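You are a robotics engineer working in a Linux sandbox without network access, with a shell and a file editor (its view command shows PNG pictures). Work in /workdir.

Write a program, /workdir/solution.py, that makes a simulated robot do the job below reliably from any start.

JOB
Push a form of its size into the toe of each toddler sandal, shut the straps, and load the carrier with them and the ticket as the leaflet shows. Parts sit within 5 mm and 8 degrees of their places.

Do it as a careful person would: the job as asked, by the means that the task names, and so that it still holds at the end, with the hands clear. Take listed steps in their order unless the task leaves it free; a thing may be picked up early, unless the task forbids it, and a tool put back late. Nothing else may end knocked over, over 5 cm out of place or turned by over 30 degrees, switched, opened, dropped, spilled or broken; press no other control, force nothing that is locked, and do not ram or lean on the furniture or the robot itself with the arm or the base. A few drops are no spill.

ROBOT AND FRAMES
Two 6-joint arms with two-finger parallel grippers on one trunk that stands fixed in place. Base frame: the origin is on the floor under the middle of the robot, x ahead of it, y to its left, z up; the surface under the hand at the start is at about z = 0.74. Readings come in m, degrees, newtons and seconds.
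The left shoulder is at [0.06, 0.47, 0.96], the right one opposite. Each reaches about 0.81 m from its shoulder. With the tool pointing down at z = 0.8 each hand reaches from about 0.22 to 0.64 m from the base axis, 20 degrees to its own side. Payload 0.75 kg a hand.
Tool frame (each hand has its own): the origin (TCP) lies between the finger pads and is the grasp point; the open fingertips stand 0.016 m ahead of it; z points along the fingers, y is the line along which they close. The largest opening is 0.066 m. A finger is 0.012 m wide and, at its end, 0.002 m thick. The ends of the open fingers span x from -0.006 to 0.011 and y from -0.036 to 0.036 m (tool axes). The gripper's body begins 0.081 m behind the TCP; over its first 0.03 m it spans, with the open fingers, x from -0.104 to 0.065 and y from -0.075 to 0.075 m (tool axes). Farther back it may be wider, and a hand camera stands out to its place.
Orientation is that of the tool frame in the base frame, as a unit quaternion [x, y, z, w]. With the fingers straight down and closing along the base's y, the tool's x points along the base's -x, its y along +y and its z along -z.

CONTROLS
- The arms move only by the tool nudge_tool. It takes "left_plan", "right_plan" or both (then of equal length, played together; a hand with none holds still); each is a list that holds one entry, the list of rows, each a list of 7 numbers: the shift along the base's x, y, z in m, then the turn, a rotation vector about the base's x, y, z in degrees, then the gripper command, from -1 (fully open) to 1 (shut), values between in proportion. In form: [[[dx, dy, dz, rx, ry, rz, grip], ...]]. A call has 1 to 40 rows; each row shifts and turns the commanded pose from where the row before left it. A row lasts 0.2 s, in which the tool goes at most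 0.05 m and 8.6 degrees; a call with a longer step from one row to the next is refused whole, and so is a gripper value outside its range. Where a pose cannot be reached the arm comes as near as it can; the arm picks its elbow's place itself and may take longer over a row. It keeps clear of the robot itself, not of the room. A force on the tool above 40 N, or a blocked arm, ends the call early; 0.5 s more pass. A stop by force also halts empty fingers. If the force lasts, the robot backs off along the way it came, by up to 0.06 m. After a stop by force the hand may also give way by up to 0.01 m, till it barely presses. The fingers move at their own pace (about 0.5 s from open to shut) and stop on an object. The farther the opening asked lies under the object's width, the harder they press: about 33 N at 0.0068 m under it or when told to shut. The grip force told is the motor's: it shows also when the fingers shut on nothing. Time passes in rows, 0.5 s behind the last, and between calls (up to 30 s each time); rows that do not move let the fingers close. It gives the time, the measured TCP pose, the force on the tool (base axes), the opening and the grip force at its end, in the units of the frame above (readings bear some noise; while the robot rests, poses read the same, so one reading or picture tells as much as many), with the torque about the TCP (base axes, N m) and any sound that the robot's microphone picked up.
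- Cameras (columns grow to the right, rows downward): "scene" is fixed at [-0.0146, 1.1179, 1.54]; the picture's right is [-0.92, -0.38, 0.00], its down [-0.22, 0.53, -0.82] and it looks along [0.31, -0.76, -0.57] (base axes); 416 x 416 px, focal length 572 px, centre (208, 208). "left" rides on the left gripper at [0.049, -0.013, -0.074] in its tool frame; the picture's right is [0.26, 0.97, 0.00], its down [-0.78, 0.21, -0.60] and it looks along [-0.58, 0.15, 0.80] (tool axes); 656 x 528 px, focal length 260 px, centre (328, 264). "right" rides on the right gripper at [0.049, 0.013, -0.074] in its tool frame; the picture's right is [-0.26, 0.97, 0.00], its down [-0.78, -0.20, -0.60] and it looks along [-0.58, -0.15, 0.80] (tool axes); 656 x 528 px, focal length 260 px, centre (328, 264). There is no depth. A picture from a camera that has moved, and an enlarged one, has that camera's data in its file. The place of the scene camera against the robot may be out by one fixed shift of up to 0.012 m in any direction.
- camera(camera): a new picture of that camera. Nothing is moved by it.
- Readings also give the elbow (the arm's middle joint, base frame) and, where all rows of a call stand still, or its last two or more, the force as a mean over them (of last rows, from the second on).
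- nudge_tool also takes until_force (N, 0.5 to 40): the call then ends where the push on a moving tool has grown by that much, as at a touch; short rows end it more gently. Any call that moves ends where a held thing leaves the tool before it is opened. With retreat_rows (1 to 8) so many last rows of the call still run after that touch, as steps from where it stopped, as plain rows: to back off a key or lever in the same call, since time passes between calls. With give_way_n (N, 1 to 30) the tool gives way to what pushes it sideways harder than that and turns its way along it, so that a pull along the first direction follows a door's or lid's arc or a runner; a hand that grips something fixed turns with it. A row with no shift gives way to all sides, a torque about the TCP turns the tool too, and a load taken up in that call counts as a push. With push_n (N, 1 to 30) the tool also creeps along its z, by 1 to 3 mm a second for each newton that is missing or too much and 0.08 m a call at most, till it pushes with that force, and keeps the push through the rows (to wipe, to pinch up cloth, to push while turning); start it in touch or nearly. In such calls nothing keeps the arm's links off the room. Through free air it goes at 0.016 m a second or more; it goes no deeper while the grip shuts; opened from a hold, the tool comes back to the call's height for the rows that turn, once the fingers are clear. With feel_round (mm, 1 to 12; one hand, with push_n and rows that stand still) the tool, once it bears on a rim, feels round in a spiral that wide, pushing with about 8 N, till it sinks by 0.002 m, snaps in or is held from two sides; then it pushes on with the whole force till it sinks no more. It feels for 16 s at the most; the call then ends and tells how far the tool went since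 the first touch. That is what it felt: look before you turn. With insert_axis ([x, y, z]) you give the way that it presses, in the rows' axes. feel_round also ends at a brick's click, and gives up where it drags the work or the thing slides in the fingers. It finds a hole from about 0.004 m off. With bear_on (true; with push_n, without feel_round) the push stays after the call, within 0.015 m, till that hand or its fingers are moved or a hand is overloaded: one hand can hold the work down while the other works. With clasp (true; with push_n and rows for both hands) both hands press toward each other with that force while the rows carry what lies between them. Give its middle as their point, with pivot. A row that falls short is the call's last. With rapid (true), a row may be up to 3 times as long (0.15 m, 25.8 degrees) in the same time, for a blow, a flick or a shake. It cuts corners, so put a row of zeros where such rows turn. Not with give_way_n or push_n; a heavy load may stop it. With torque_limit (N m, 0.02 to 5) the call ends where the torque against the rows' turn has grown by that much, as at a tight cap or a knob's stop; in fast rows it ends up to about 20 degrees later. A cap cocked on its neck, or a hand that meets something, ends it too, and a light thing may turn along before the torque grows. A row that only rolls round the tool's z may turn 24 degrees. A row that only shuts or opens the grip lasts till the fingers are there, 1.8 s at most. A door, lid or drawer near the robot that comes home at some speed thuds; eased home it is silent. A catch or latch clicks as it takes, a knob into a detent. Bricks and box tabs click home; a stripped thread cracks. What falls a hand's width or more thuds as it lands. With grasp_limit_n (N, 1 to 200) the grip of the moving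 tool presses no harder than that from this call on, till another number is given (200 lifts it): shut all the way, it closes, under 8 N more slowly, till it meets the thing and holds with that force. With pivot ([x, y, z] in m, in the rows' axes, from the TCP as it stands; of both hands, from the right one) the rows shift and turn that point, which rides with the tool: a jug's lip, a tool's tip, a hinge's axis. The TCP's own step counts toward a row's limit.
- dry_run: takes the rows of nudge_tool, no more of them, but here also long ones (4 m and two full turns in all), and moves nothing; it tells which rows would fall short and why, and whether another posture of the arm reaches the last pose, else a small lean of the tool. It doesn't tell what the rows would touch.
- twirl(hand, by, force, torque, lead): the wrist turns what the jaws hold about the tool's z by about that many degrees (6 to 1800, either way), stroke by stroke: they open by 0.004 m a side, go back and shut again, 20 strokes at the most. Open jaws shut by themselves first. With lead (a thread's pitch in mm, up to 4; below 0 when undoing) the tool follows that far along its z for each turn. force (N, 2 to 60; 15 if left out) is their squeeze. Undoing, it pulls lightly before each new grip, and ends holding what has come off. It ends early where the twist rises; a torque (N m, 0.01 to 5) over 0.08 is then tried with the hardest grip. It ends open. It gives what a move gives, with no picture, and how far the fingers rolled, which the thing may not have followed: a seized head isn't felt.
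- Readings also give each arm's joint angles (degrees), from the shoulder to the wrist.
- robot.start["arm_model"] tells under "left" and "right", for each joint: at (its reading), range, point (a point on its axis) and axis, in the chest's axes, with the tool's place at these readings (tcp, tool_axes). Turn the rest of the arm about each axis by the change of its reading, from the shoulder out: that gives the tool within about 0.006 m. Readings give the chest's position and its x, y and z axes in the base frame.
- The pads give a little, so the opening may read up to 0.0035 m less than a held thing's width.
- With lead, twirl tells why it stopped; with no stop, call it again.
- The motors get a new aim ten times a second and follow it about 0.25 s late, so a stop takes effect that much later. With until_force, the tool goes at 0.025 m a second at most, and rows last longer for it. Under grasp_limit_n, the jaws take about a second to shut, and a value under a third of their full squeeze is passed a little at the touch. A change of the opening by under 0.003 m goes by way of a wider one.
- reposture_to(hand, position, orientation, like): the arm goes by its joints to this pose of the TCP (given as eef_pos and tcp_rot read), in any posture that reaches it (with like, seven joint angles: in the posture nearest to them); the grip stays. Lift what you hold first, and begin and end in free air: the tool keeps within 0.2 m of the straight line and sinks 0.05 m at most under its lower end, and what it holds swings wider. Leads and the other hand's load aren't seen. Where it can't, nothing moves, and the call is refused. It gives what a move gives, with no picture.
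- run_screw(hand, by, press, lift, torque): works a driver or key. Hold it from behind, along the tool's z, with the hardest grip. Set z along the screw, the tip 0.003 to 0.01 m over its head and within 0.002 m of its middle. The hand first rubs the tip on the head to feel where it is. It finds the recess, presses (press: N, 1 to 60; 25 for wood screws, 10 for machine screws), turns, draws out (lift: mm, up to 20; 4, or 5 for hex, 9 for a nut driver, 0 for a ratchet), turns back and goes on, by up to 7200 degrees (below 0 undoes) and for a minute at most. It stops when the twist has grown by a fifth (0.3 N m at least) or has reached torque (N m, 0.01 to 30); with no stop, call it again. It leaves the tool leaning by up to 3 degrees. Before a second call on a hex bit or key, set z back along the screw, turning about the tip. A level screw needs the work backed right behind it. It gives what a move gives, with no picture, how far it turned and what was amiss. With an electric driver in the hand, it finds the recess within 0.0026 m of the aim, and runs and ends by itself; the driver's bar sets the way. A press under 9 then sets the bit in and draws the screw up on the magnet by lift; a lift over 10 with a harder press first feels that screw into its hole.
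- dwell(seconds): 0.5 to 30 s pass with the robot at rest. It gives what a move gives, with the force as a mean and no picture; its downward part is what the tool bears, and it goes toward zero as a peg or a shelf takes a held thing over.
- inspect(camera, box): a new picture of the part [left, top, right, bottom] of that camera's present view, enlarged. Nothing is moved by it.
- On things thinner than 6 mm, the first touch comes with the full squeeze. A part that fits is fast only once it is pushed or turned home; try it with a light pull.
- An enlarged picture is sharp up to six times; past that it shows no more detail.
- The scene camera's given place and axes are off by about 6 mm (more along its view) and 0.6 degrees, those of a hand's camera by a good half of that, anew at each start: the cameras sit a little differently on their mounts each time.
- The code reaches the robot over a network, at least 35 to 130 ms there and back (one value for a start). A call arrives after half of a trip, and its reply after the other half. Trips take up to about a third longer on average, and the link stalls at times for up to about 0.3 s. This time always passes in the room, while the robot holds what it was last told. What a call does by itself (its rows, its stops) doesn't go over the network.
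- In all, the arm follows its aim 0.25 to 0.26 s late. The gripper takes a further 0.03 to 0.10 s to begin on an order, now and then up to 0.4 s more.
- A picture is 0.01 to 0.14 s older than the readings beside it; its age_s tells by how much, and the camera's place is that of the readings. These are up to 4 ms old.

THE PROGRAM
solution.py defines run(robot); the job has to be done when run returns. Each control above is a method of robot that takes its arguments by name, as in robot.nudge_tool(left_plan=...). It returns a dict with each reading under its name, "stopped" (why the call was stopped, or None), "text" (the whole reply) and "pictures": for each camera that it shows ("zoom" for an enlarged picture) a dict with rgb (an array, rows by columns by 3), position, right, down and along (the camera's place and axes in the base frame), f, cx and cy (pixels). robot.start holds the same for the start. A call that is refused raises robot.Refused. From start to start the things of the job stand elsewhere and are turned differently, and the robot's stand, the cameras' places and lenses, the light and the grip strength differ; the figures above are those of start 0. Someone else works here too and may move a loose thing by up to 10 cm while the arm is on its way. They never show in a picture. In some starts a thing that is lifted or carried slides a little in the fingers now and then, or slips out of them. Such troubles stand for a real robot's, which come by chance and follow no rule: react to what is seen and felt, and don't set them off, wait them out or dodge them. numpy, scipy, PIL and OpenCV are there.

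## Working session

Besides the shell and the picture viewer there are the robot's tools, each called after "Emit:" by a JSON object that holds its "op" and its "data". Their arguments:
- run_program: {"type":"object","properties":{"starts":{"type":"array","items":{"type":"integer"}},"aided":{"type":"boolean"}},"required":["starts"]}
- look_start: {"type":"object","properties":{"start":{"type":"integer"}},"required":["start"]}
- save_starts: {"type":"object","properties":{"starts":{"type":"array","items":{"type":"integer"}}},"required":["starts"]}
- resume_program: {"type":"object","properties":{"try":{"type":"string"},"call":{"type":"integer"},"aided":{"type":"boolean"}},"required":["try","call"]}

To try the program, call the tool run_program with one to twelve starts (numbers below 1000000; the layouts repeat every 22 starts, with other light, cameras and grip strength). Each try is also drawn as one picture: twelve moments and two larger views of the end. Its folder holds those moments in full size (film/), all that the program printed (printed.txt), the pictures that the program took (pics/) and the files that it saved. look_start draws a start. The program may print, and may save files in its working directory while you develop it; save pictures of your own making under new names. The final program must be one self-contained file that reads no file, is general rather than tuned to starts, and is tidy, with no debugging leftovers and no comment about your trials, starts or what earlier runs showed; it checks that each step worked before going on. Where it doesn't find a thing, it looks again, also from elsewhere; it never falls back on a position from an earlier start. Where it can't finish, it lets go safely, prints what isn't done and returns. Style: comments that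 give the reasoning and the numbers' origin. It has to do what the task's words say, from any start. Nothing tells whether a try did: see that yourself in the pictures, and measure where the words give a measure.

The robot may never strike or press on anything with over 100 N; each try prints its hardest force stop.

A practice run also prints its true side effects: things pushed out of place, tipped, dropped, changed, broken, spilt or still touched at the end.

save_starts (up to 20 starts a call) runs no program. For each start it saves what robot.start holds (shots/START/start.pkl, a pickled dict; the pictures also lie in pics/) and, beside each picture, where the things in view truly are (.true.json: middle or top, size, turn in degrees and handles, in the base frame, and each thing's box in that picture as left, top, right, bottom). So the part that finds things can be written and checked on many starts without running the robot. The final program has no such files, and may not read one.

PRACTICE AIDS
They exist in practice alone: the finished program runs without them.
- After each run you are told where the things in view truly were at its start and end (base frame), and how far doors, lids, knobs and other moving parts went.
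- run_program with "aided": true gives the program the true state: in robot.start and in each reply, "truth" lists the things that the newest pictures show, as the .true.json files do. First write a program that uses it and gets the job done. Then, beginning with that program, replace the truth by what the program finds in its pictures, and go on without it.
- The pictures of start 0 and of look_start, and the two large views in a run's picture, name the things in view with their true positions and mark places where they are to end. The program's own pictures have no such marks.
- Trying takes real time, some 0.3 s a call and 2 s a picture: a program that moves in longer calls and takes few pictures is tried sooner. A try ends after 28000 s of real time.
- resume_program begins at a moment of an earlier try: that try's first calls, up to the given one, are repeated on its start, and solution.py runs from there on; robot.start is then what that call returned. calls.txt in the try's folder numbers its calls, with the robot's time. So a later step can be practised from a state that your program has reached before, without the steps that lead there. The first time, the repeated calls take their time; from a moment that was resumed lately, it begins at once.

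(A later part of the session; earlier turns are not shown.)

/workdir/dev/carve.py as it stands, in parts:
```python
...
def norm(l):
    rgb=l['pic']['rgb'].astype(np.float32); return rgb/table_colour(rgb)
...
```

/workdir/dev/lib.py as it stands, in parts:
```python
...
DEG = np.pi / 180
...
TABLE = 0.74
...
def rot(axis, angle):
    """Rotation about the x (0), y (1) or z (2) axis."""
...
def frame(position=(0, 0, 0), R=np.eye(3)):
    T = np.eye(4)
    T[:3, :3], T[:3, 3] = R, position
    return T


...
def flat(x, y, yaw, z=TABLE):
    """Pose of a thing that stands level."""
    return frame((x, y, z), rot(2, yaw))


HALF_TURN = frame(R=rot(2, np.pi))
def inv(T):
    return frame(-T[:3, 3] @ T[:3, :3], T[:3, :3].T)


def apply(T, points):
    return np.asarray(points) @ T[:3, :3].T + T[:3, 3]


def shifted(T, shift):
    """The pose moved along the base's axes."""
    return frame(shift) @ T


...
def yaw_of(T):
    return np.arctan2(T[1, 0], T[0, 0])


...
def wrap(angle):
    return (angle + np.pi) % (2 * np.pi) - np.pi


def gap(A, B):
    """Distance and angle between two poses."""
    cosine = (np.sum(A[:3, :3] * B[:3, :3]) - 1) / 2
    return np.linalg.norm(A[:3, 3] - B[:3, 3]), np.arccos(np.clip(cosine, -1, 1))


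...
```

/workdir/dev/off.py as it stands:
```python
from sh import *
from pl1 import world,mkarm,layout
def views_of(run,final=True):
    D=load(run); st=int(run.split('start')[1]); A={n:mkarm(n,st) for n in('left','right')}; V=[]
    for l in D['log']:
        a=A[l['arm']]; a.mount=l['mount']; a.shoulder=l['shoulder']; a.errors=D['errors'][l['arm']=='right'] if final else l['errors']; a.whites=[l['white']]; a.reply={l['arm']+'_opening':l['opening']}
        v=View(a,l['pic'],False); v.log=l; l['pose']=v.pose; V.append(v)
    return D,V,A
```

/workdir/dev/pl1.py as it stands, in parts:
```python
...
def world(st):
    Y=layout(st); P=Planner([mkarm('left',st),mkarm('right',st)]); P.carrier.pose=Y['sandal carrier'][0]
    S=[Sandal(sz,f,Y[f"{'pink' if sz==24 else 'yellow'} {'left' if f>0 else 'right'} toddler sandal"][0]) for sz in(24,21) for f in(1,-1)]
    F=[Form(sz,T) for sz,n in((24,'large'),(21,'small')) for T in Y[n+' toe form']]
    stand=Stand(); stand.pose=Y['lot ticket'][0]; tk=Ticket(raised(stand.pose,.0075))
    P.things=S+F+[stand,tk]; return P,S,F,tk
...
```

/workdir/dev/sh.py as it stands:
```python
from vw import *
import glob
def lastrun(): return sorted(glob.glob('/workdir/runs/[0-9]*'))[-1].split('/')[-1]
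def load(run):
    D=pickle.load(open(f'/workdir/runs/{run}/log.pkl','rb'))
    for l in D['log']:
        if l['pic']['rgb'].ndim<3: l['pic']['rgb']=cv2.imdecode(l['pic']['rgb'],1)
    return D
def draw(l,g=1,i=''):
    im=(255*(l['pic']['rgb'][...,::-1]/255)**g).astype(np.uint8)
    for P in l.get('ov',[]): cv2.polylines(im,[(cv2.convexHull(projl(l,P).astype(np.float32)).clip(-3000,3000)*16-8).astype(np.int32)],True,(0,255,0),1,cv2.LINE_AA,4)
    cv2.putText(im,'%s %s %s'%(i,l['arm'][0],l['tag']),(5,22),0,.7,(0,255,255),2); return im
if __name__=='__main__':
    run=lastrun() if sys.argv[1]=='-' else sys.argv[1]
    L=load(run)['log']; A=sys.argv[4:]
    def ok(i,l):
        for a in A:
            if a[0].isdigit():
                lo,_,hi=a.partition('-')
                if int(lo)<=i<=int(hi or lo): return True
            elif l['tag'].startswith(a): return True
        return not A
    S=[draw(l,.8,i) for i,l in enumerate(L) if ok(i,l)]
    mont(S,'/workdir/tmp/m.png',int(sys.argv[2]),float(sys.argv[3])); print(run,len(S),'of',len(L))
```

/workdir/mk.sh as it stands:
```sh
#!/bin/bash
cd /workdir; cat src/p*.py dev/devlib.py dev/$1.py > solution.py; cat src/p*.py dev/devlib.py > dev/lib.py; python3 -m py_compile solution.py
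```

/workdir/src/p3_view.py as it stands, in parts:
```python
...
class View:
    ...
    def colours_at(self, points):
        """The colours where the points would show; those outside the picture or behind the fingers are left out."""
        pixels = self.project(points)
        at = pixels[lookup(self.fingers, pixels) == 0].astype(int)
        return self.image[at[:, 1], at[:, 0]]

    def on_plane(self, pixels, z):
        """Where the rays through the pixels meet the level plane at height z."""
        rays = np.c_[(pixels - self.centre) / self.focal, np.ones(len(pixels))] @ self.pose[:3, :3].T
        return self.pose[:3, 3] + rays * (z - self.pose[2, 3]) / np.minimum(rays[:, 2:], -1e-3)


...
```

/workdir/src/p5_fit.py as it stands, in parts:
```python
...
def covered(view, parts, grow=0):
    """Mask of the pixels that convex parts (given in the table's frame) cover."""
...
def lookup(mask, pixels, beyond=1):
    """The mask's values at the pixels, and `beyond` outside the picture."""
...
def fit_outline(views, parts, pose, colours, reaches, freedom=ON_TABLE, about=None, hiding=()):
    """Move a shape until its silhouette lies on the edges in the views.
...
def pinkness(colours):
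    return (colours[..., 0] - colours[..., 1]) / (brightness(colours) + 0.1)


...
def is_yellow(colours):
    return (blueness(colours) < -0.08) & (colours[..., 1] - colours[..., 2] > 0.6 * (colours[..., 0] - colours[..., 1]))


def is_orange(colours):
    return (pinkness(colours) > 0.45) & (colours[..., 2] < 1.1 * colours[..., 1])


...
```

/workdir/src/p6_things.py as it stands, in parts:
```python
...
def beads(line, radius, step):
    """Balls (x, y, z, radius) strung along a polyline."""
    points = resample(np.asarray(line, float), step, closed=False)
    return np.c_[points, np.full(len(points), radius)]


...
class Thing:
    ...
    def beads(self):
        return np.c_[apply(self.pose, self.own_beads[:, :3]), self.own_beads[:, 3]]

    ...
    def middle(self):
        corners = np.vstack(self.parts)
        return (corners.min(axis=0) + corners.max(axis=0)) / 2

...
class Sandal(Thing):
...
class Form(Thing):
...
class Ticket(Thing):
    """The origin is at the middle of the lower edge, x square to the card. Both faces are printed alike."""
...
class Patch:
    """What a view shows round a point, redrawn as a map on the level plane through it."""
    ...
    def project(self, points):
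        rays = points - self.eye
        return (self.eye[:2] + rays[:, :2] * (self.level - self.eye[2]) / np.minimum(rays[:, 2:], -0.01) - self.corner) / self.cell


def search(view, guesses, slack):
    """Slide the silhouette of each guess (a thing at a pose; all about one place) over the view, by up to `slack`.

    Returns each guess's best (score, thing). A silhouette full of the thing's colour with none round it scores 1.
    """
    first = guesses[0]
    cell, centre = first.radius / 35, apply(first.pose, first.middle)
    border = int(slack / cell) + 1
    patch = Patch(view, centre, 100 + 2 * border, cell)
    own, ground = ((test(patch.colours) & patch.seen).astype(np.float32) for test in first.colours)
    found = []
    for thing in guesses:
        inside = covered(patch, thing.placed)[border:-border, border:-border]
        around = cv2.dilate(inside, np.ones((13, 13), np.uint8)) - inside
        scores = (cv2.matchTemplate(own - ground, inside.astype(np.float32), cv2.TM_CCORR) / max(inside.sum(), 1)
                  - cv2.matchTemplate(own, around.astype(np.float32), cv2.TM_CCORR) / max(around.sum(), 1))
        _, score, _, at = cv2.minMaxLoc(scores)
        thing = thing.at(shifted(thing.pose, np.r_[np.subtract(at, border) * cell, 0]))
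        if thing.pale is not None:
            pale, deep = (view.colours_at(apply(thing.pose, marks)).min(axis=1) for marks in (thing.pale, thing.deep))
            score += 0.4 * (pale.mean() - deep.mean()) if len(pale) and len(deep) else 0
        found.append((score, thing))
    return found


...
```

View /workdir/tmp/m.png

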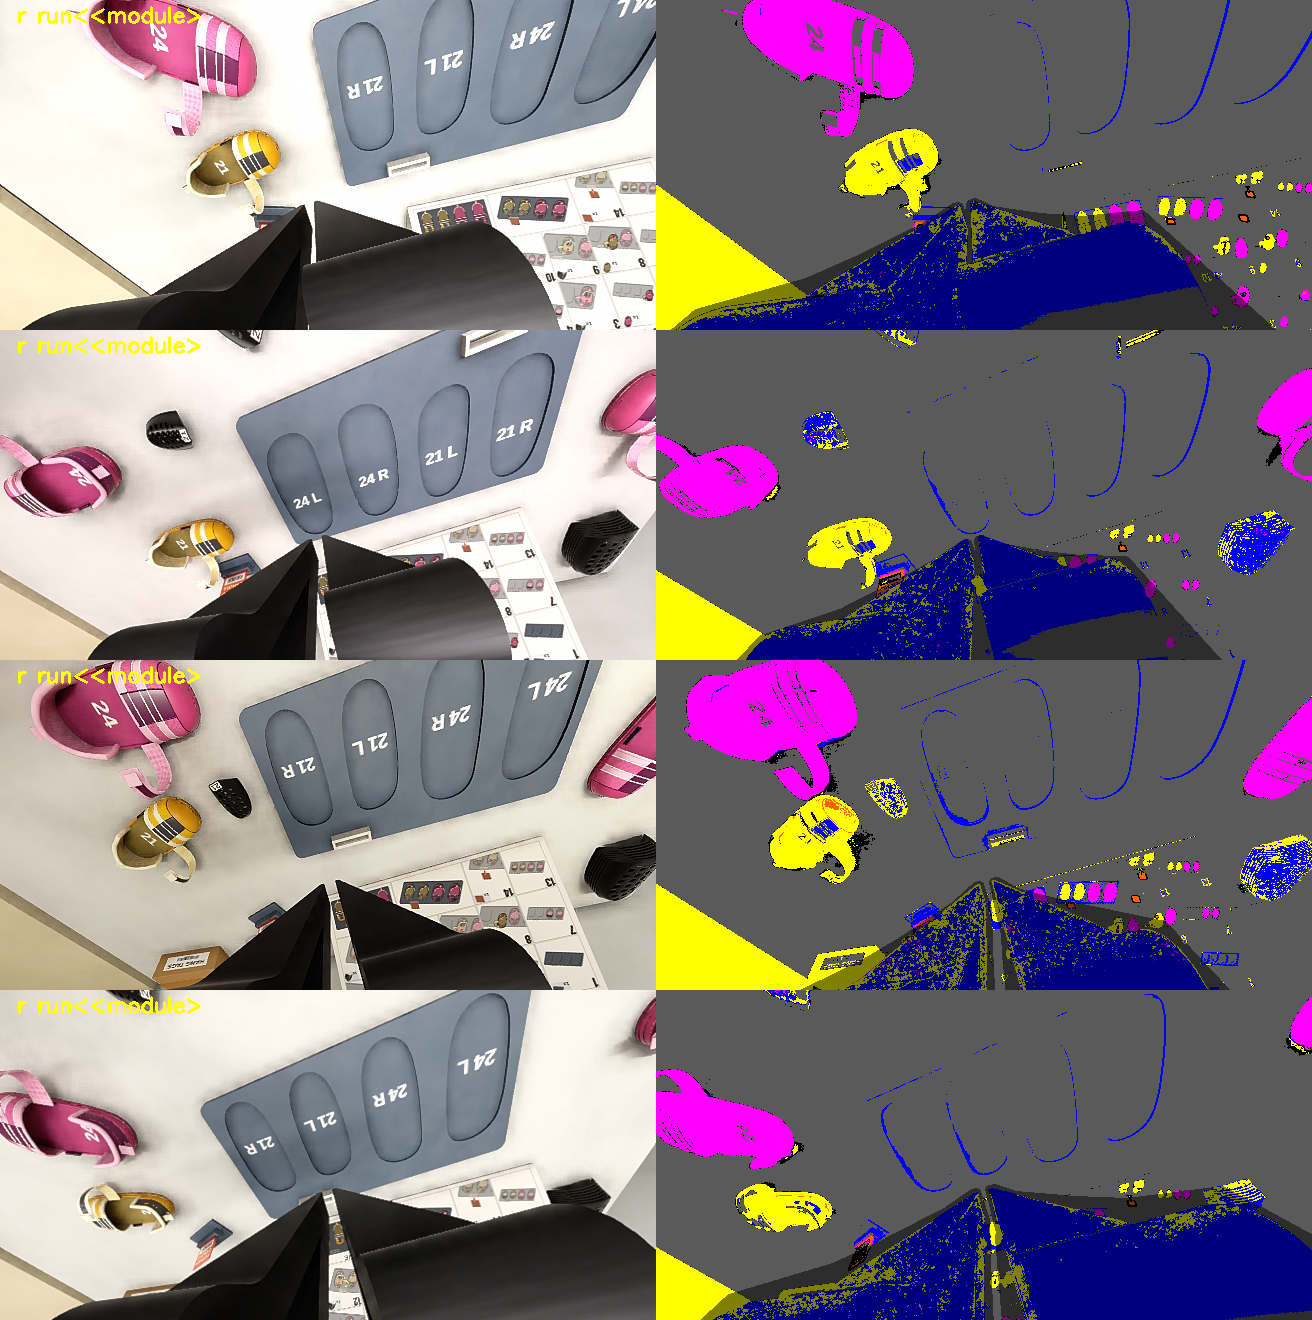

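```bash
cd /workdir && python3 - <<'EOF'
s=open('src/p6_things.py').read()
a=s.index('def search(view')
s=s[:a]+'''def search(views, guesses, slack):
    """Slide the silhouette of each guess (a thing at a pose; all about one place) over the views, by up to `slack`.

    Returns each guess's best (score, thing), the best first. A silhouette that is full of the thing's
    colour in all views, with none of it round about, scores 1.
    """
    first = guesses[0]
    cell, centre = first.radius / 30, apply(first.pose, first.middle)
    border = int(slack / cell) + 1
    patches = [Patch(view, centre, 90 + 2 * border, cell) for view in views]
    maps = [[(test(patch.colours) & patch.seen).astype(np.float32) for test in first.colours] for patch in patches]
    found = []
    for thing in guesses:
        scores, shown, parts = 0, 0, thing.placed
        for patch, (own, ground) in zip(patches, maps):
            inside = covered(patch, parts)[border:-border, border:-border].astype(np.float32)
            around = cv2.dilate(inside, np.ones((11, 11), np.uint8)) - inside
            inside, around = inside / max(inside.sum(), 1), around / max(around.sum(), 1)
            scores += cv2.matchTemplate(own - ground / 2, inside, cv2.TM_CCORR) - cv2.matchTemplate(own, around, cv2.TM_CCORR)
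            shown += np.sum(inside * patch.seen[border:-border, border:-border])
        _, score, _, at = cv2.minMaxLoc(scores / max(shown, 1))
        thing = thing.at(shifted(thing.pose, np.r_[np.subtract(at, border) * cell, 0]))
        if thing.pale is not None:
            pale, deep = (np.vstack([view.colours_at(apply(thing.pose, marks)) for view in views]).min(axis=1)
                          for marks in (thing.pale, thing.deep))
            score += 0.4 * (pale.mean() - deep.mean()) if len(pale) and len(deep) else 0
        found.append((score, thing))
    return sorted(found, key=lambda entry: -entry[0])


def shown(view, thing):
    """The share of the thing that is in the picture and not behind the fingers."""
    return np.mean(lookup(view.fingers, view.project(thing.beads[:, :3])) == 0)


def blobs(view, thing):
    """Where on the table there are patches of the thing's colour that are about as large as it."""
    mask = (thing.colours[0](cv2.GaussianBlur(view.image, (0, 0), 1)) & (view.fingers == 0)).astype(np.uint8)
    _, _, stats, centres = cv2.connectedComponentsWithStats(cv2.morphologyEx(mask, cv2.MORPH_CLOSE, np.ones((5, 5), np.uint8)))
    radius = thing.radius
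    for area, place in zip(stats[1:, cv2.CC_STAT_AREA], view.on_plane(centres[1:], TABLE + thing.rest + thing.middle[2])):
        span = radius * view.focal / apply(inv(view.pose), place)[2]
        # Only within the arms' reach, and not on the robot's own platform.
        if 0.15 < area / span ** 2 < 5 and 0.2 < place[0] < 0.85 and abs(place[1]) < 0.7:
            yield place[:2]


def identify(views, kinds, pose, hiding=(), turns=24):
    """Which of the kinds stands with its middle near the pose's origin, and how: the best few (score, thing)."""
    guesses = [thing.at(pose @ frame(R=rot(2, 2 * np.pi * k / turns)) @ frame(-thing.middle * (1, 1, 0)))
               for thing in kinds for k in range(turns)]
    views = sorted((view for view in views if shown(view, guesses[0]) > 0.5),
                   key=lambda view: gap(view.pose, pose)[0] - shown(view, guesses[0]))[:3]
    distinct = []
    for score, thing in search(views, guesses, 0.03) if views else []:
        if score > 0.3 and all(thing.name != other.name or gap(thing.pose, other.pose)[1] > 40 * DEG for other in distinct):
            distinct.append(thing)
    found = []
    for thing in distinct[:4]:
        fitted, share, _ = fit_outline(views, thing.parts, thing.pose, thing.colours, (8, 5, 3), hiding=hiding)
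        found.append((search(views, [thing.at(fitted)], 0)[0][0] + share / 2, thing.at(fitted)))
    return sorted(found, key=lambda entry: -entry[0])
'''
open('src/p6_things.py','w').write(s)
s=open('src/p5_fit.py').read()
s=s.replace('''    return (pinkness(colours) > 0.45) & (colours[..., 2] < 1.1 * colours[..., 1])''','''    return (pinkness(colours) > 0.16) & (colours[..., 2] - colours[..., 1] < 0.1 * (colours[..., 0] - colours[..., 1])) & ~is_yellow(colours)''')
open('src/p5_fit.py','w').write(s)
EOF
./mk.sh e11; cd dev
cat > d1.py <<'EOF'
from off import *
for run in sys.argv[1:]:
    D,V,A=views_of(run); st=int(run.split('start')[1]); P,S,F,tk=world(st%22); t=time.time()
    C=D['carrier']; Ct=P.carrier.pose
    if abs(wrap(yaw_of(C)-yaw_of(Ct)))>2: C=C@HALF_TURN
    M=C@inv(Ct); V=[v for v in V if v.log['tag'].startswith(('run','survey'))][:6]
    print(run,end=' ')
    for kinds in ([Sandal(24,1),Sandal(24,-1)],[Sandal(21,1),Sandal(21,-1)],[Form(24),Form(21)],[Ticket()]):
        out=[]; places=[]
        for v in V:
            for p in blobs(v,kinds[0]):
                if all(np.linalg.norm(p-q)>.03 for q in places): places.append(p)
        for p in places:
            R=identify(V,kinds,flat(*p,0,TABLE+kinds[0].rest))
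            if not R: continue
            sc,th=R[0]; tr=min(P.things,key=lambda t:gap(M@t.pose,th.pose)[0]+(type(t)!=type(th))); d,a=gap(M@tr.pose,th.pose)
            if 'tick' in th.name: a=min(a,np.pi-a)
            out.append('%s%.2f/%.2f(%d,%d)%s'%('F'*int(d>.03),sc,R[1][0] if R[1:] else 0,d*1e3,a/DEG,'' if tr.name==th.name else '!'))
        print(' '.join(out),end=' | ')
    print('  %.1fs'%(time.time()-t))
EOF
python3 d1.py 021_start{10,3,19,2,17}
```

```text
021_start10 1.37/1.04(1,0) F0.61/0.45(32,43) 0.69/0.49(22,179)! 1.36/1.22(0,0) F0.51/0.00(38,164)! | 1.21/1.05(0,0) 0.61/0.57(6,175) 1.26/1.19(0,0) 0.88/0.71(9,3) F0.70/0.67(373,59) 1.24/1.18(0,0) | 1.29/0.91(0,0) F1.05/0.99(477,3) 1.39/0.88(0,0) 1.19/1.07(0,0) 1.25/1.09(0,0) F0.52/0.00(220,171)! |  |   10.2s
021_start3 1.44/1.22(2,0) F0.62/0.53(36,169)! 1.36/1.09(0,0) | 1.29/1.13(1,0) 0.70/0.62(11,179)! 0.77/0.69(16,177)! 1.23/1.14(0,0) | F0.43/0.17(243,172) 1.24/1.05(0,0) 1.06/0.97(0,0) 1.23/0.92(1,0) F0.69/0.69(551,90)! 1.32/0.95(0,0) | 0.83/0.83(14,0) |   8.5s
021_start19 1.43/1.25(2,0) 1.46/1.27(1,0) 1.45/1.28(2,0) 0.49/0.48(17,11)! | 0.99/0.81(2,2) 0.87/0.86(4,5) 1.25/1.04(1,0) F0.09/0.00(235,28)! 1.25/1.02(1,0) | 1.47/1.10(1,0) F0.35/0.00(253,23)! F0.46/0.46(258,62) 1.39/0.99(1,0) 1.29/1.11(2,0) 1.35/0.94(1,0) F0.62/0.50(184,24) F0.52/0.39(194,19) F0.66/0.63(258,113)! 0.41/0.00(18,78)! | 0.71/0.71(12,1) |   12.8s
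021_start2 1.29/1.06(2,0) 0.48/0.46(25,141) 1.38/1.10(3,0) | 1.02/1.01(4,5)! 1.14/0.96(3,0) | 1.12/0.90(2,1) F0.47/0.40(378,20) 1.44/1.21(2,0) 1.27/0.90(2,0) F0.43/0.00(466,108)! 1.03/0.86(2,0) F0.95/0.87(494,157)! | F0.89/0.89(1176,67) |   8.8s
021_start17 1.42/1.13(2,0) 1.59/1.36(0,0) | 1.42/1.15(1,0) 1.42/1.03(1,0) 1.38/1.15(0,0) 0.58/0.54(27,5) | 1.21/0.94(1,0) 1.10/0.85(0,2) 1.45/1.12(1,0) F0.45/0.41(288,166)! 1.49/1.16(1,0) 1.42/1.06(0,0) F0.64/0.40(358,2) F0.74/0.65(362,8)! F0.59/0.57(165,105)! F0.62/0.61(182,59) | F0.88/0.88(1228,70) |   9.7s
```

```bash
cd /workdir; ls; wc -l src/*.py dev/*.py; cat mk.sh; cat src/p1_geometry.py src/p2_arm.py
```

```text
__pycache__
chk.py
dev
mk.sh
mont.py
pics
runs
shots
solution.py
src
start0
tab.py
tmp
   135 src/p1_geometry.py
   239 src/p2_arm.py
   188 src/p3_view.py
    92 src/p4_shapes.py
   128 src/p5_fit.py
   298 src/p6_things.py
   145 src/p7_plan.py
    91 src/p8_cell.py
    61 dev/ba.py
    72 dev/base0.py
    29 dev/carve.py
    20 dev/d1.py
    28 dev/devlib.py
   141 dev/devlib_old.py
     1 dev/e0.py
    30 dev/e1.py
    24 dev/e10.py
    10 dev/e11.py
    17 dev/e2.py
    13 dev/e3.py
    27 dev/e4.py
    33 dev/e5.py
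    38 dev/e6.py
    21 dev/e7.py
    25 dev/e8.py
    58 dev/e9.py
    39 dev/errm.py
    77 dev/fitshape.py
    68 dev/fitshape2.py
    20 dev/fitshape3.py
    32 dev/fitshape4.py
    60 dev/fitshape5.py
    20 dev/fitshape6.py
    30 dev/fr.py
    20 dev/fr2.py
    26 dev/fr3.py
    25 dev/fr4.py
    24 dev/fr5.py
    54 dev/ins.py
    25 dev/lay.py
    13 dev/lay2.py
    10 dev/lay3.py
  1344 dev/lib.py
     8 dev/off.py
    18 dev/pl1.py
    17 dev/pl2.py
    21 dev/recal.py
    24 dev/sh.py
     6 dev/t1.py
    14 dev/t2.py
    18 dev/t3.py
    12 dev/t4.py
    43 dev/vw.py
  4032 total
#!/bin/bash
cd /workdir; cat src/p*.py dev/devlib.py dev/$1.py > solution.py; cat src/p*.py dev/devlib.py > dev/lib.py; python3 -m py_compile solution.py
import copy
import functools
import itertools

import cv2
import numpy as np
from scipy.interpolate import CubicSpline
from scipy.optimize import least_squares
from scipy.spatial import ConvexHull
from scipy.spatial.transform import Rotation

DEG = np.pi / 180
MM = 0.001
TABLE = 0.74


class Failed(Exception):
    """A step did not work out; the message says which."""


# ---------------------------------------------------------------- geometry

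def rot(axis, angle):
    """Rotation about the x (0), y (1) or z (2) axis."""
    c, s = np.cos(angle), np.sin(angle)
    i, j = (axis + 1) % 3, (axis + 2) % 3
    R = np.eye(3)
    R[i, i], R[i, j], R[j, i], R[j, j] = c, -s, s, c
    return R


def exp_rot(vector):
    return cv2.Rodrigues(np.asarray(vector, float))[0]


def log_rot(R):
    return Rotation.from_matrix(R).as_rotvec()


def frame(position=(0, 0, 0), R=np.eye(3)):
    T = np.eye(4)
    T[:3, :3], T[:3, 3] = R, position
    return T


def small_motion(x):
    """Pose from a shift and a rotation vector."""
    return frame(x[:3], exp_rot(x[3:6]))


def flat(x, y, yaw, z=TABLE):
    """Pose of a thing that stands level."""
    return frame((x, y, z), rot(2, yaw))


HALF_TURN = frame(R=rot(2, np.pi))


def inv(T):
    return frame(-T[:3, 3] @ T[:3, :3], T[:3, :3].T)


def apply(T, points):
    return np.asarray(points) @ T[:3, :3].T + T[:3, 3]


def shifted(T, shift):
    """The pose moved along the base's axes."""
    return frame(shift) @ T


def raised(T, height):
    return shifted(T, (0, 0, height))


def backed(T, distance):
    """The tool's pose drawn back along its fingers."""
    return T @ frame((0, 0, -distance))


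def mm(*values):
    return np.array(values, float) * MM


def yaw_of(T):
    return np.arctan2(T[1, 0], T[0, 0])


def tilt_of(T):
    return np.arccos(np.clip(T[2, 2], -1, 1))


def wrap(angle):
    return (angle + np.pi) % (2 * np.pi) - np.pi


def gap(A, B):
    """Distance and angle between two poses."""
    cosine = (np.sum(A[:3, :3] * B[:3, :3]) - 1) / 2
    return np.linalg.norm(A[:3, 3] - B[:3, 3]), np.arccos(np.clip(cosine, -1, 1))


def difference(A, B):
    """Shift and rotation vector from B to A, in the base's axes."""
    return np.r_[A[:3, 3] - B[:3, 3], log_rot(A[:3, :3] @ B[:3, :3].T)]


def between(A, B, share):
    turn = log_rot(B[:3, :3] @ A[:3, :3].T)
    return frame(A[:3, 3] + share * (B[:3, 3] - A[:3, 3]), exp_rot(share * turn) @ A[:3, :3])


def unit(v):
    return v / np.maximum(np.linalg.norm(v, axis=-1, keepdims=True), 1e-12)


def pointing(heading, lean=0.0, side=0.0):
    """Tool orientation: fingers down, closing across `heading`, which is the way the hand's camera faces.

    The fingertips are then swung by `lean` toward the heading and by `side` to the left of it.
    """
    return rot(2, heading) @ rot(0, side) @ rot(1, np.pi - lean)


def resample(points, step, closed=True):
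    """Evenly spaced points along a polyline."""
    line = np.vstack([points, points[:1]]) if closed else np.asarray(points)
    length = np.r_[0, np.cumsum(np.linalg.norm(np.diff(line, axis=0), axis=1))]
    at = np.linspace(0, length[-1], max(int(length[-1] / step), 2) + 1)
    at = at[:-1] if closed else at
    return np.stack([np.interp(at, length, column) for column in line.T], axis=1)


def at_height(points, z):
    return np.c_[points[:, :2], np.broadcast_to(z, len(points))]


# ---------------------------------------------------------------- the arms

# Link sizes, worked out from robot.start["arm_model"]; the upper arm is cranked.
UPPER_ARM, CRANK, FOREARM, HAND = 0.30585, 11.23 * DEG, 0.3, 0.1997
JOINTS = [0, 1, 3, 4, 5, 6]         # the third of the seven readings is a dummy
# Working range of the joints: some degrees inside their stops, and away from the straight
# elbow and the straight wrist, where small steps of the tool need large ones of the joints.
JOINT_LOW = np.array([-120, -60, 22, -150, 10, -168]) * DEG
JOINT_HIGH = np.array([120, 68, 145, 150, 120, 168]) * DEG
# Expected size of the errors that calibration solves for, in the order of Arm.errors:
# joint zeros, camera shift and turn on its mount, shift and tilt of the arm's foot.
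ERROR_SIZES = np.r_[np.array([1.5, 1.5, 1.5, 4, 2, 2]) * DEG, [4 * MM] * 3, [0.4 * DEG] * 3,
                    [5 * MM] * 3, [0.4 * DEG] * 2]
# The joints are soft: they sag under the arm's weight (per N m) and stick inside a band
# (at no load, and per N m). Measured by stepping each joint to and fro in free air.
SAG = np.array([0, 0.17, 0.095, 0.65, 0.35, 0]) * DEG
STICK = np.array([0.2, 0.6, 0.57, 0.1, 0.22, 0.28]) * DEG
STICK_PER_LOAD = np.array([0, 0.085, 0, 0, 0, 0]) * DEG
SCATTER = np.repeat([0.8 * MM, 0.2 * DEG], 3)       # of the tool's pose, when all that is made up for
ROW_SHIFT, ROW_TURN = 0.049, 8.4 * DEG      # just inside what one row may do
FULL_OPENING = 0.066


class Arm:
    """One arm: calibrated kinematics, and moves that make up for sag and friction.

    Poses are true tool poses in the table's frame; joint angles are as the motors read them.
    """

    def __init__(self, robot, name):
        self.robot, self.name, self.reply = robot, name, robot.start
        self.side = 1 if name == "left" else -1
        model = robot.start["arm_model"][name]
        self.shoulder = np.add(robot.start["chest position"], model["point"][1])
        self.errors = np.zeros(len(ERROR_SIZES))
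        self.joints = np.array(model["at"])[JOINTS] * DEG
        self.mount = inv(self.ideal_pose(self.joints)) @ stated_camera_pose(robot.start["pictures"][name])
        self.wanted = self.joints.copy()
        self.command = self.ideal_pose(self.joints - SAG * self.weight_torques(self.joints))
        self.slack = np.zeros(6)            # the side of its friction band that each joint is on, -1 to 1
        self.stick = STICK.copy()
        # Covariance of the errors of the two things that are learnt on the way: command and stick.
        self.doubt = np.diag(np.r_[5 * SCATTER, [0.1 * DEG] * 6] ** 2)
        self.grip = -1.0
        self.whites = []                    # the table's colour in this hand's pictures

    # -- kinematics

    def links(self, q):
        """Elbow, wrist and the orientations of shoulder, forearm, wrist and tool."""
        s = -self.side
        turret = rot(2, s * q[0])
        elbow = self.shoulder + UPPER_ARM * turret @ rot(1, q[1] + CRANK)[:, 2]
        forearm = turret @ rot(1, q[1] + q[2]) @ rot(2, s * q[3])
        tool = forearm @ rot(1, q[4]) @ rot(2, s * q[5])
        return elbow, elbow + FOREARM * forearm[:, 2], turret, forearm, tool

    def ideal_pose(self, q):
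        _, wrist, _, _, tool = self.links(q)
        return frame(wrist + HAND * tool[:, 2], tool)

    def ideal_joints(self, T):
        """Inverse of ideal_pose with the elbow up; None when out of reach."""
        s = -self.side
        x, y, z = T[:3, 3] - HAND * T[:3, 2] - self.shoulder
        cosine = (x * x + y * y + z * z - UPPER_ARM ** 2 - FOREARM ** 2) / (2 * UPPER_ARM * FOREARM)
        if abs(cosine) > 1:
            return None
        bend, azimuth = np.arccos(cosine), np.arctan2(y, x)
        upper = np.arctan2(np.hypot(x, y), z) - np.arctan2(FOREARM * np.sin(bend), UPPER_ARM + FOREARM * cosine)
        M = (rot(2, azimuth) @ rot(1, upper + bend)).T @ T[:3, :3]
        return np.array([s * azimuth, upper - CRANK, bend + CRANK, s * np.arctan2(M[1, 2], M[0, 2]),
                         np.arccos(np.clip(M[2, 2], -1, 1)), s * np.arctan2(M[2, 1], -M[2, 0])])

    def foot(self, errors):
        tilt = exp_rot([errors[15], errors[16], 0])
        return frame(self.shoulder + errors[12:15] - tilt @ self.shoulder, tilt)

    def tool_pose(self, q, errors=None):
        errors = self.errors if errors is None else errors
        return self.foot(errors) @ self.ideal_pose(q + errors[:6])

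    def camera_mount(self, errors=None):
        errors = self.errors if errors is None else errors
        return frame(self.mount[:3, 3] + errors[6:9], exp_rot(errors[9:12]) @ self.mount[:3, :3])

    def camera_pose(self, q, errors=None):
        return self.tool_pose(q, errors) @ self.camera_mount(errors)

    def solve(self, T, margin=0.0):
        """Joint readings that put the tool at T, or None if that is outside the working range."""
        q = self.ideal_joints(inv(self.foot(self.errors)) @ T)
        if q is None:
            return None
        q -= self.errors[:6]
        return q if np.all(q > JOINT_LOW + margin) and np.all(q < JOINT_HIGH - margin) else None

    def weight_torques(self, q):
        """Gravity's torque on each joint, from rough link masses (the scale is absorbed in SAG)."""
        elbow, wrist, turret, forearm, tool = self.links(q)
        hand = (0.9, wrist + tool @ (-0.01, 0, 0.09))
        lower = (0.75, elbow + 0.6 * (wrist - elbow))
        upper = (0.8, self.shoulder + 0.7 * (elbow - self.shoulder))

        def about(axis, point, *loads):
            lever = sum(mass * (centre - point) for mass, centre in loads)
            return 9.81 * (axis[1] * lever[0] - axis[0] * lever[1])

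        return np.array([0, about(turret[:, 1], self.shoulder, upper, lower, hand),
                         about(turret[:, 1], elbow, lower, hand), about(-self.side * forearm[:, 2], wrist, hand),
                         about(forearm[:, 1], wrist, hand), 0])

    # -- readings

    @property
    def pose(self):
        return self.tool_pose(self.joints)

    @property
    def goal(self):
        """Where the last move was meant to end."""
        return self.tool_pose(self.wanted)

    @property
    def opening(self):
        return self.reply[self.name + "_opening"]

    def take_reading(self, reply):
        self.reply = reply
        coarse = np.array(reply[self.name + "_joint angles"])[JOINTS] * DEG
        # The position is told more finely than the joint angles, so the angles are worked back from it.
        q = self.ideal_joints(frame(reply[self.name + "_eef_pos"], self.ideal_pose(coarse)[:3, :3]))
        self.joints = q if q is not None and np.abs(q - coarse).max() < 1 * DEG else coarse

    # -- moves

    def send(self, commands, **options):
        """Play commanded poses, one a row, split where a row would be too long."""
        rows, last = [], self.command
        for T in commands:
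            shift, turn = T[:3, 3] - last[:3, 3], log_rot(T[:3, :3] @ last[:3, :3].T)
            parts = int(max(np.linalg.norm(shift) / ROW_SHIFT, np.linalg.norm(turn) / ROW_TURN)) + 1
            rows += [[*(shift / parts).tolist(), *(turn / parts / DEG).tolist(), self.grip]] * parts
            last = T
        self.command = last
        for first in range(0, len(rows), 40):
            reply = self.robot.nudge_tool(**{self.name + "_plan": [rows[first:first + 40]]}, **options)
            self.take_reading(reply)
            if reply["stopped"]:
                self.rebase()
                raise Failed(f"the {self.name} arm was stopped: {reply['stopped']}")

    def rebase(self):
        """After a stop the robot holds about the pose that it reads; the next free move tells how nearly."""
        self.command = self.ideal_pose(self.joints)
        self.wanted, self.slack = self.joints.copy(), np.zeros(6)
        self.doubt[:6, :6] += np.diag((15 * SCATTER) ** 2)

    def lead(self, q):
        """The joint command that brings the joints to q: ahead by the sag and by the friction band."""
        load = self.weight_torques(q)
        return q - SAG * load + self.slack * (self.stick + STICK_PER_LOAD * np.abs(load))

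    def follow(self, path, free=True, trim=0.0, **options):
        """Run through joint angles, one set a row. In free air the lag that is left over is learnt."""
        commands, last = [], self.joints
        for q in path:
            self.slack = np.clip(self.slack + (q - last) / (0.04 * DEG), -1, 1)
            commands.append(self.ideal_pose(self.lead(q) + trim))
            last = q
        self.wanted = last
        self.send(commands + commands[-1:], **options)
        if free:
            self.learn()

    def learn(self):
        """One step of a Kalman filter on the tool's miss, which errors of command and stick add up to."""
        wanted = self.ideal_pose(self.wanted)
        per_joint = [difference(self.ideal_pose(self.wanted + 1e-4 * step), wanted) / 1e-4 for step in np.eye(6)]
        slopes = np.c_[np.eye(6), -np.transpose(per_joint) * self.slack]
        self.doubt[:6, :6] += np.diag((0.2 * SCATTER) ** 2)
        spread = slopes @ self.doubt @ slopes.T + np.diag(SCATTER ** 2)
        miss = difference(self.ideal_pose(self.joints), wanted)
        if miss @ np.linalg.solve(spread, miss) < 60:       # a larger miss means that something was touched
            gain = self.doubt @ slopes.T @ np.linalg.inv(spread)
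            x = gain @ miss
            self.command = frame(self.command[:3, 3] + x[:3], exp_rot(x[3:6]) @ self.command[:3, :3])
            self.stick += x[6:]
            self.doubt -= gain @ slopes @ self.doubt
        else:
            self.doubt[:6, :6] += np.diag(SCATTER ** 2)

    def settle(self, tolerance, tries=6):
        """Close in on the goal until the tool is within the tolerance."""
        for _ in range(tries):
            distance, angle = gap(self.pose, self.goal)
            if distance < tolerance and angle < 12 * tolerance:
                break
            if distance > 0.007:        # far more than the scatter: pushing on would lean on something
                raise Failed(f"something is in the way of the {self.name} hand")
            unexplained = self.ideal_joints(self.command) - self.lead(self.joints)
            self.follow([self.wanted], free=False, trim=0.7 * unexplained)

    def straight_path(self, last, poses, step):
        path = []
        for T in poses:
            distance, angle = gap(last, T)
            count = int(max(distance / step, angle / min(8 * step, 7 * DEG))) + 1
            path += [self.solve(between(last, T, (k + 1) / count), -1.5 * DEG) for k in range(count)]
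            last = T
        if any(q is None for q in path):
            raise Failed(f"the {self.name} arm cannot reach along its way")
        return path

    def move(self, *poses, step=0.02, tolerance=None, free=True):
        """Straight lines through the poses, `step` metres a row."""
        self.follow(self.straight_path(self.goal, poses, step), free)
        if tolerance:
            self.settle(tolerance)

    def joint_path(self, start, end, step=0.035):
        """Joint angles blended from start to end, easing in and out."""
        swing = np.abs(end - start)
        count = int(max(swing @ (0.6, 0.6, 0.4, 0.15, 0.2, 0) / step, np.linalg.norm(swing[2:]) / (6.5 * DEG))) + 3
        speeds = np.minimum(np.minimum(np.arange(count), np.arange(count)[::-1]) + 1, 3)
        return [start + share * (end - start) for share in np.cumsum(speeds) / speeds.sum()]

    def swing(self, T):
        """By the joints to T; only for poses high above the table."""
        q = self.solve(T)
        if q is None:
            raise Failed(f"the {self.name} arm cannot reach its lookout")
        self.follow(self.joint_path(self.wanted, q))

    def set_opening(self, opening, **options):
        self.grip = float(np.clip(1 - 2 * opening / FULL_OPENING, -1, 1))
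        self.send([self.command] * 3, **options)
```

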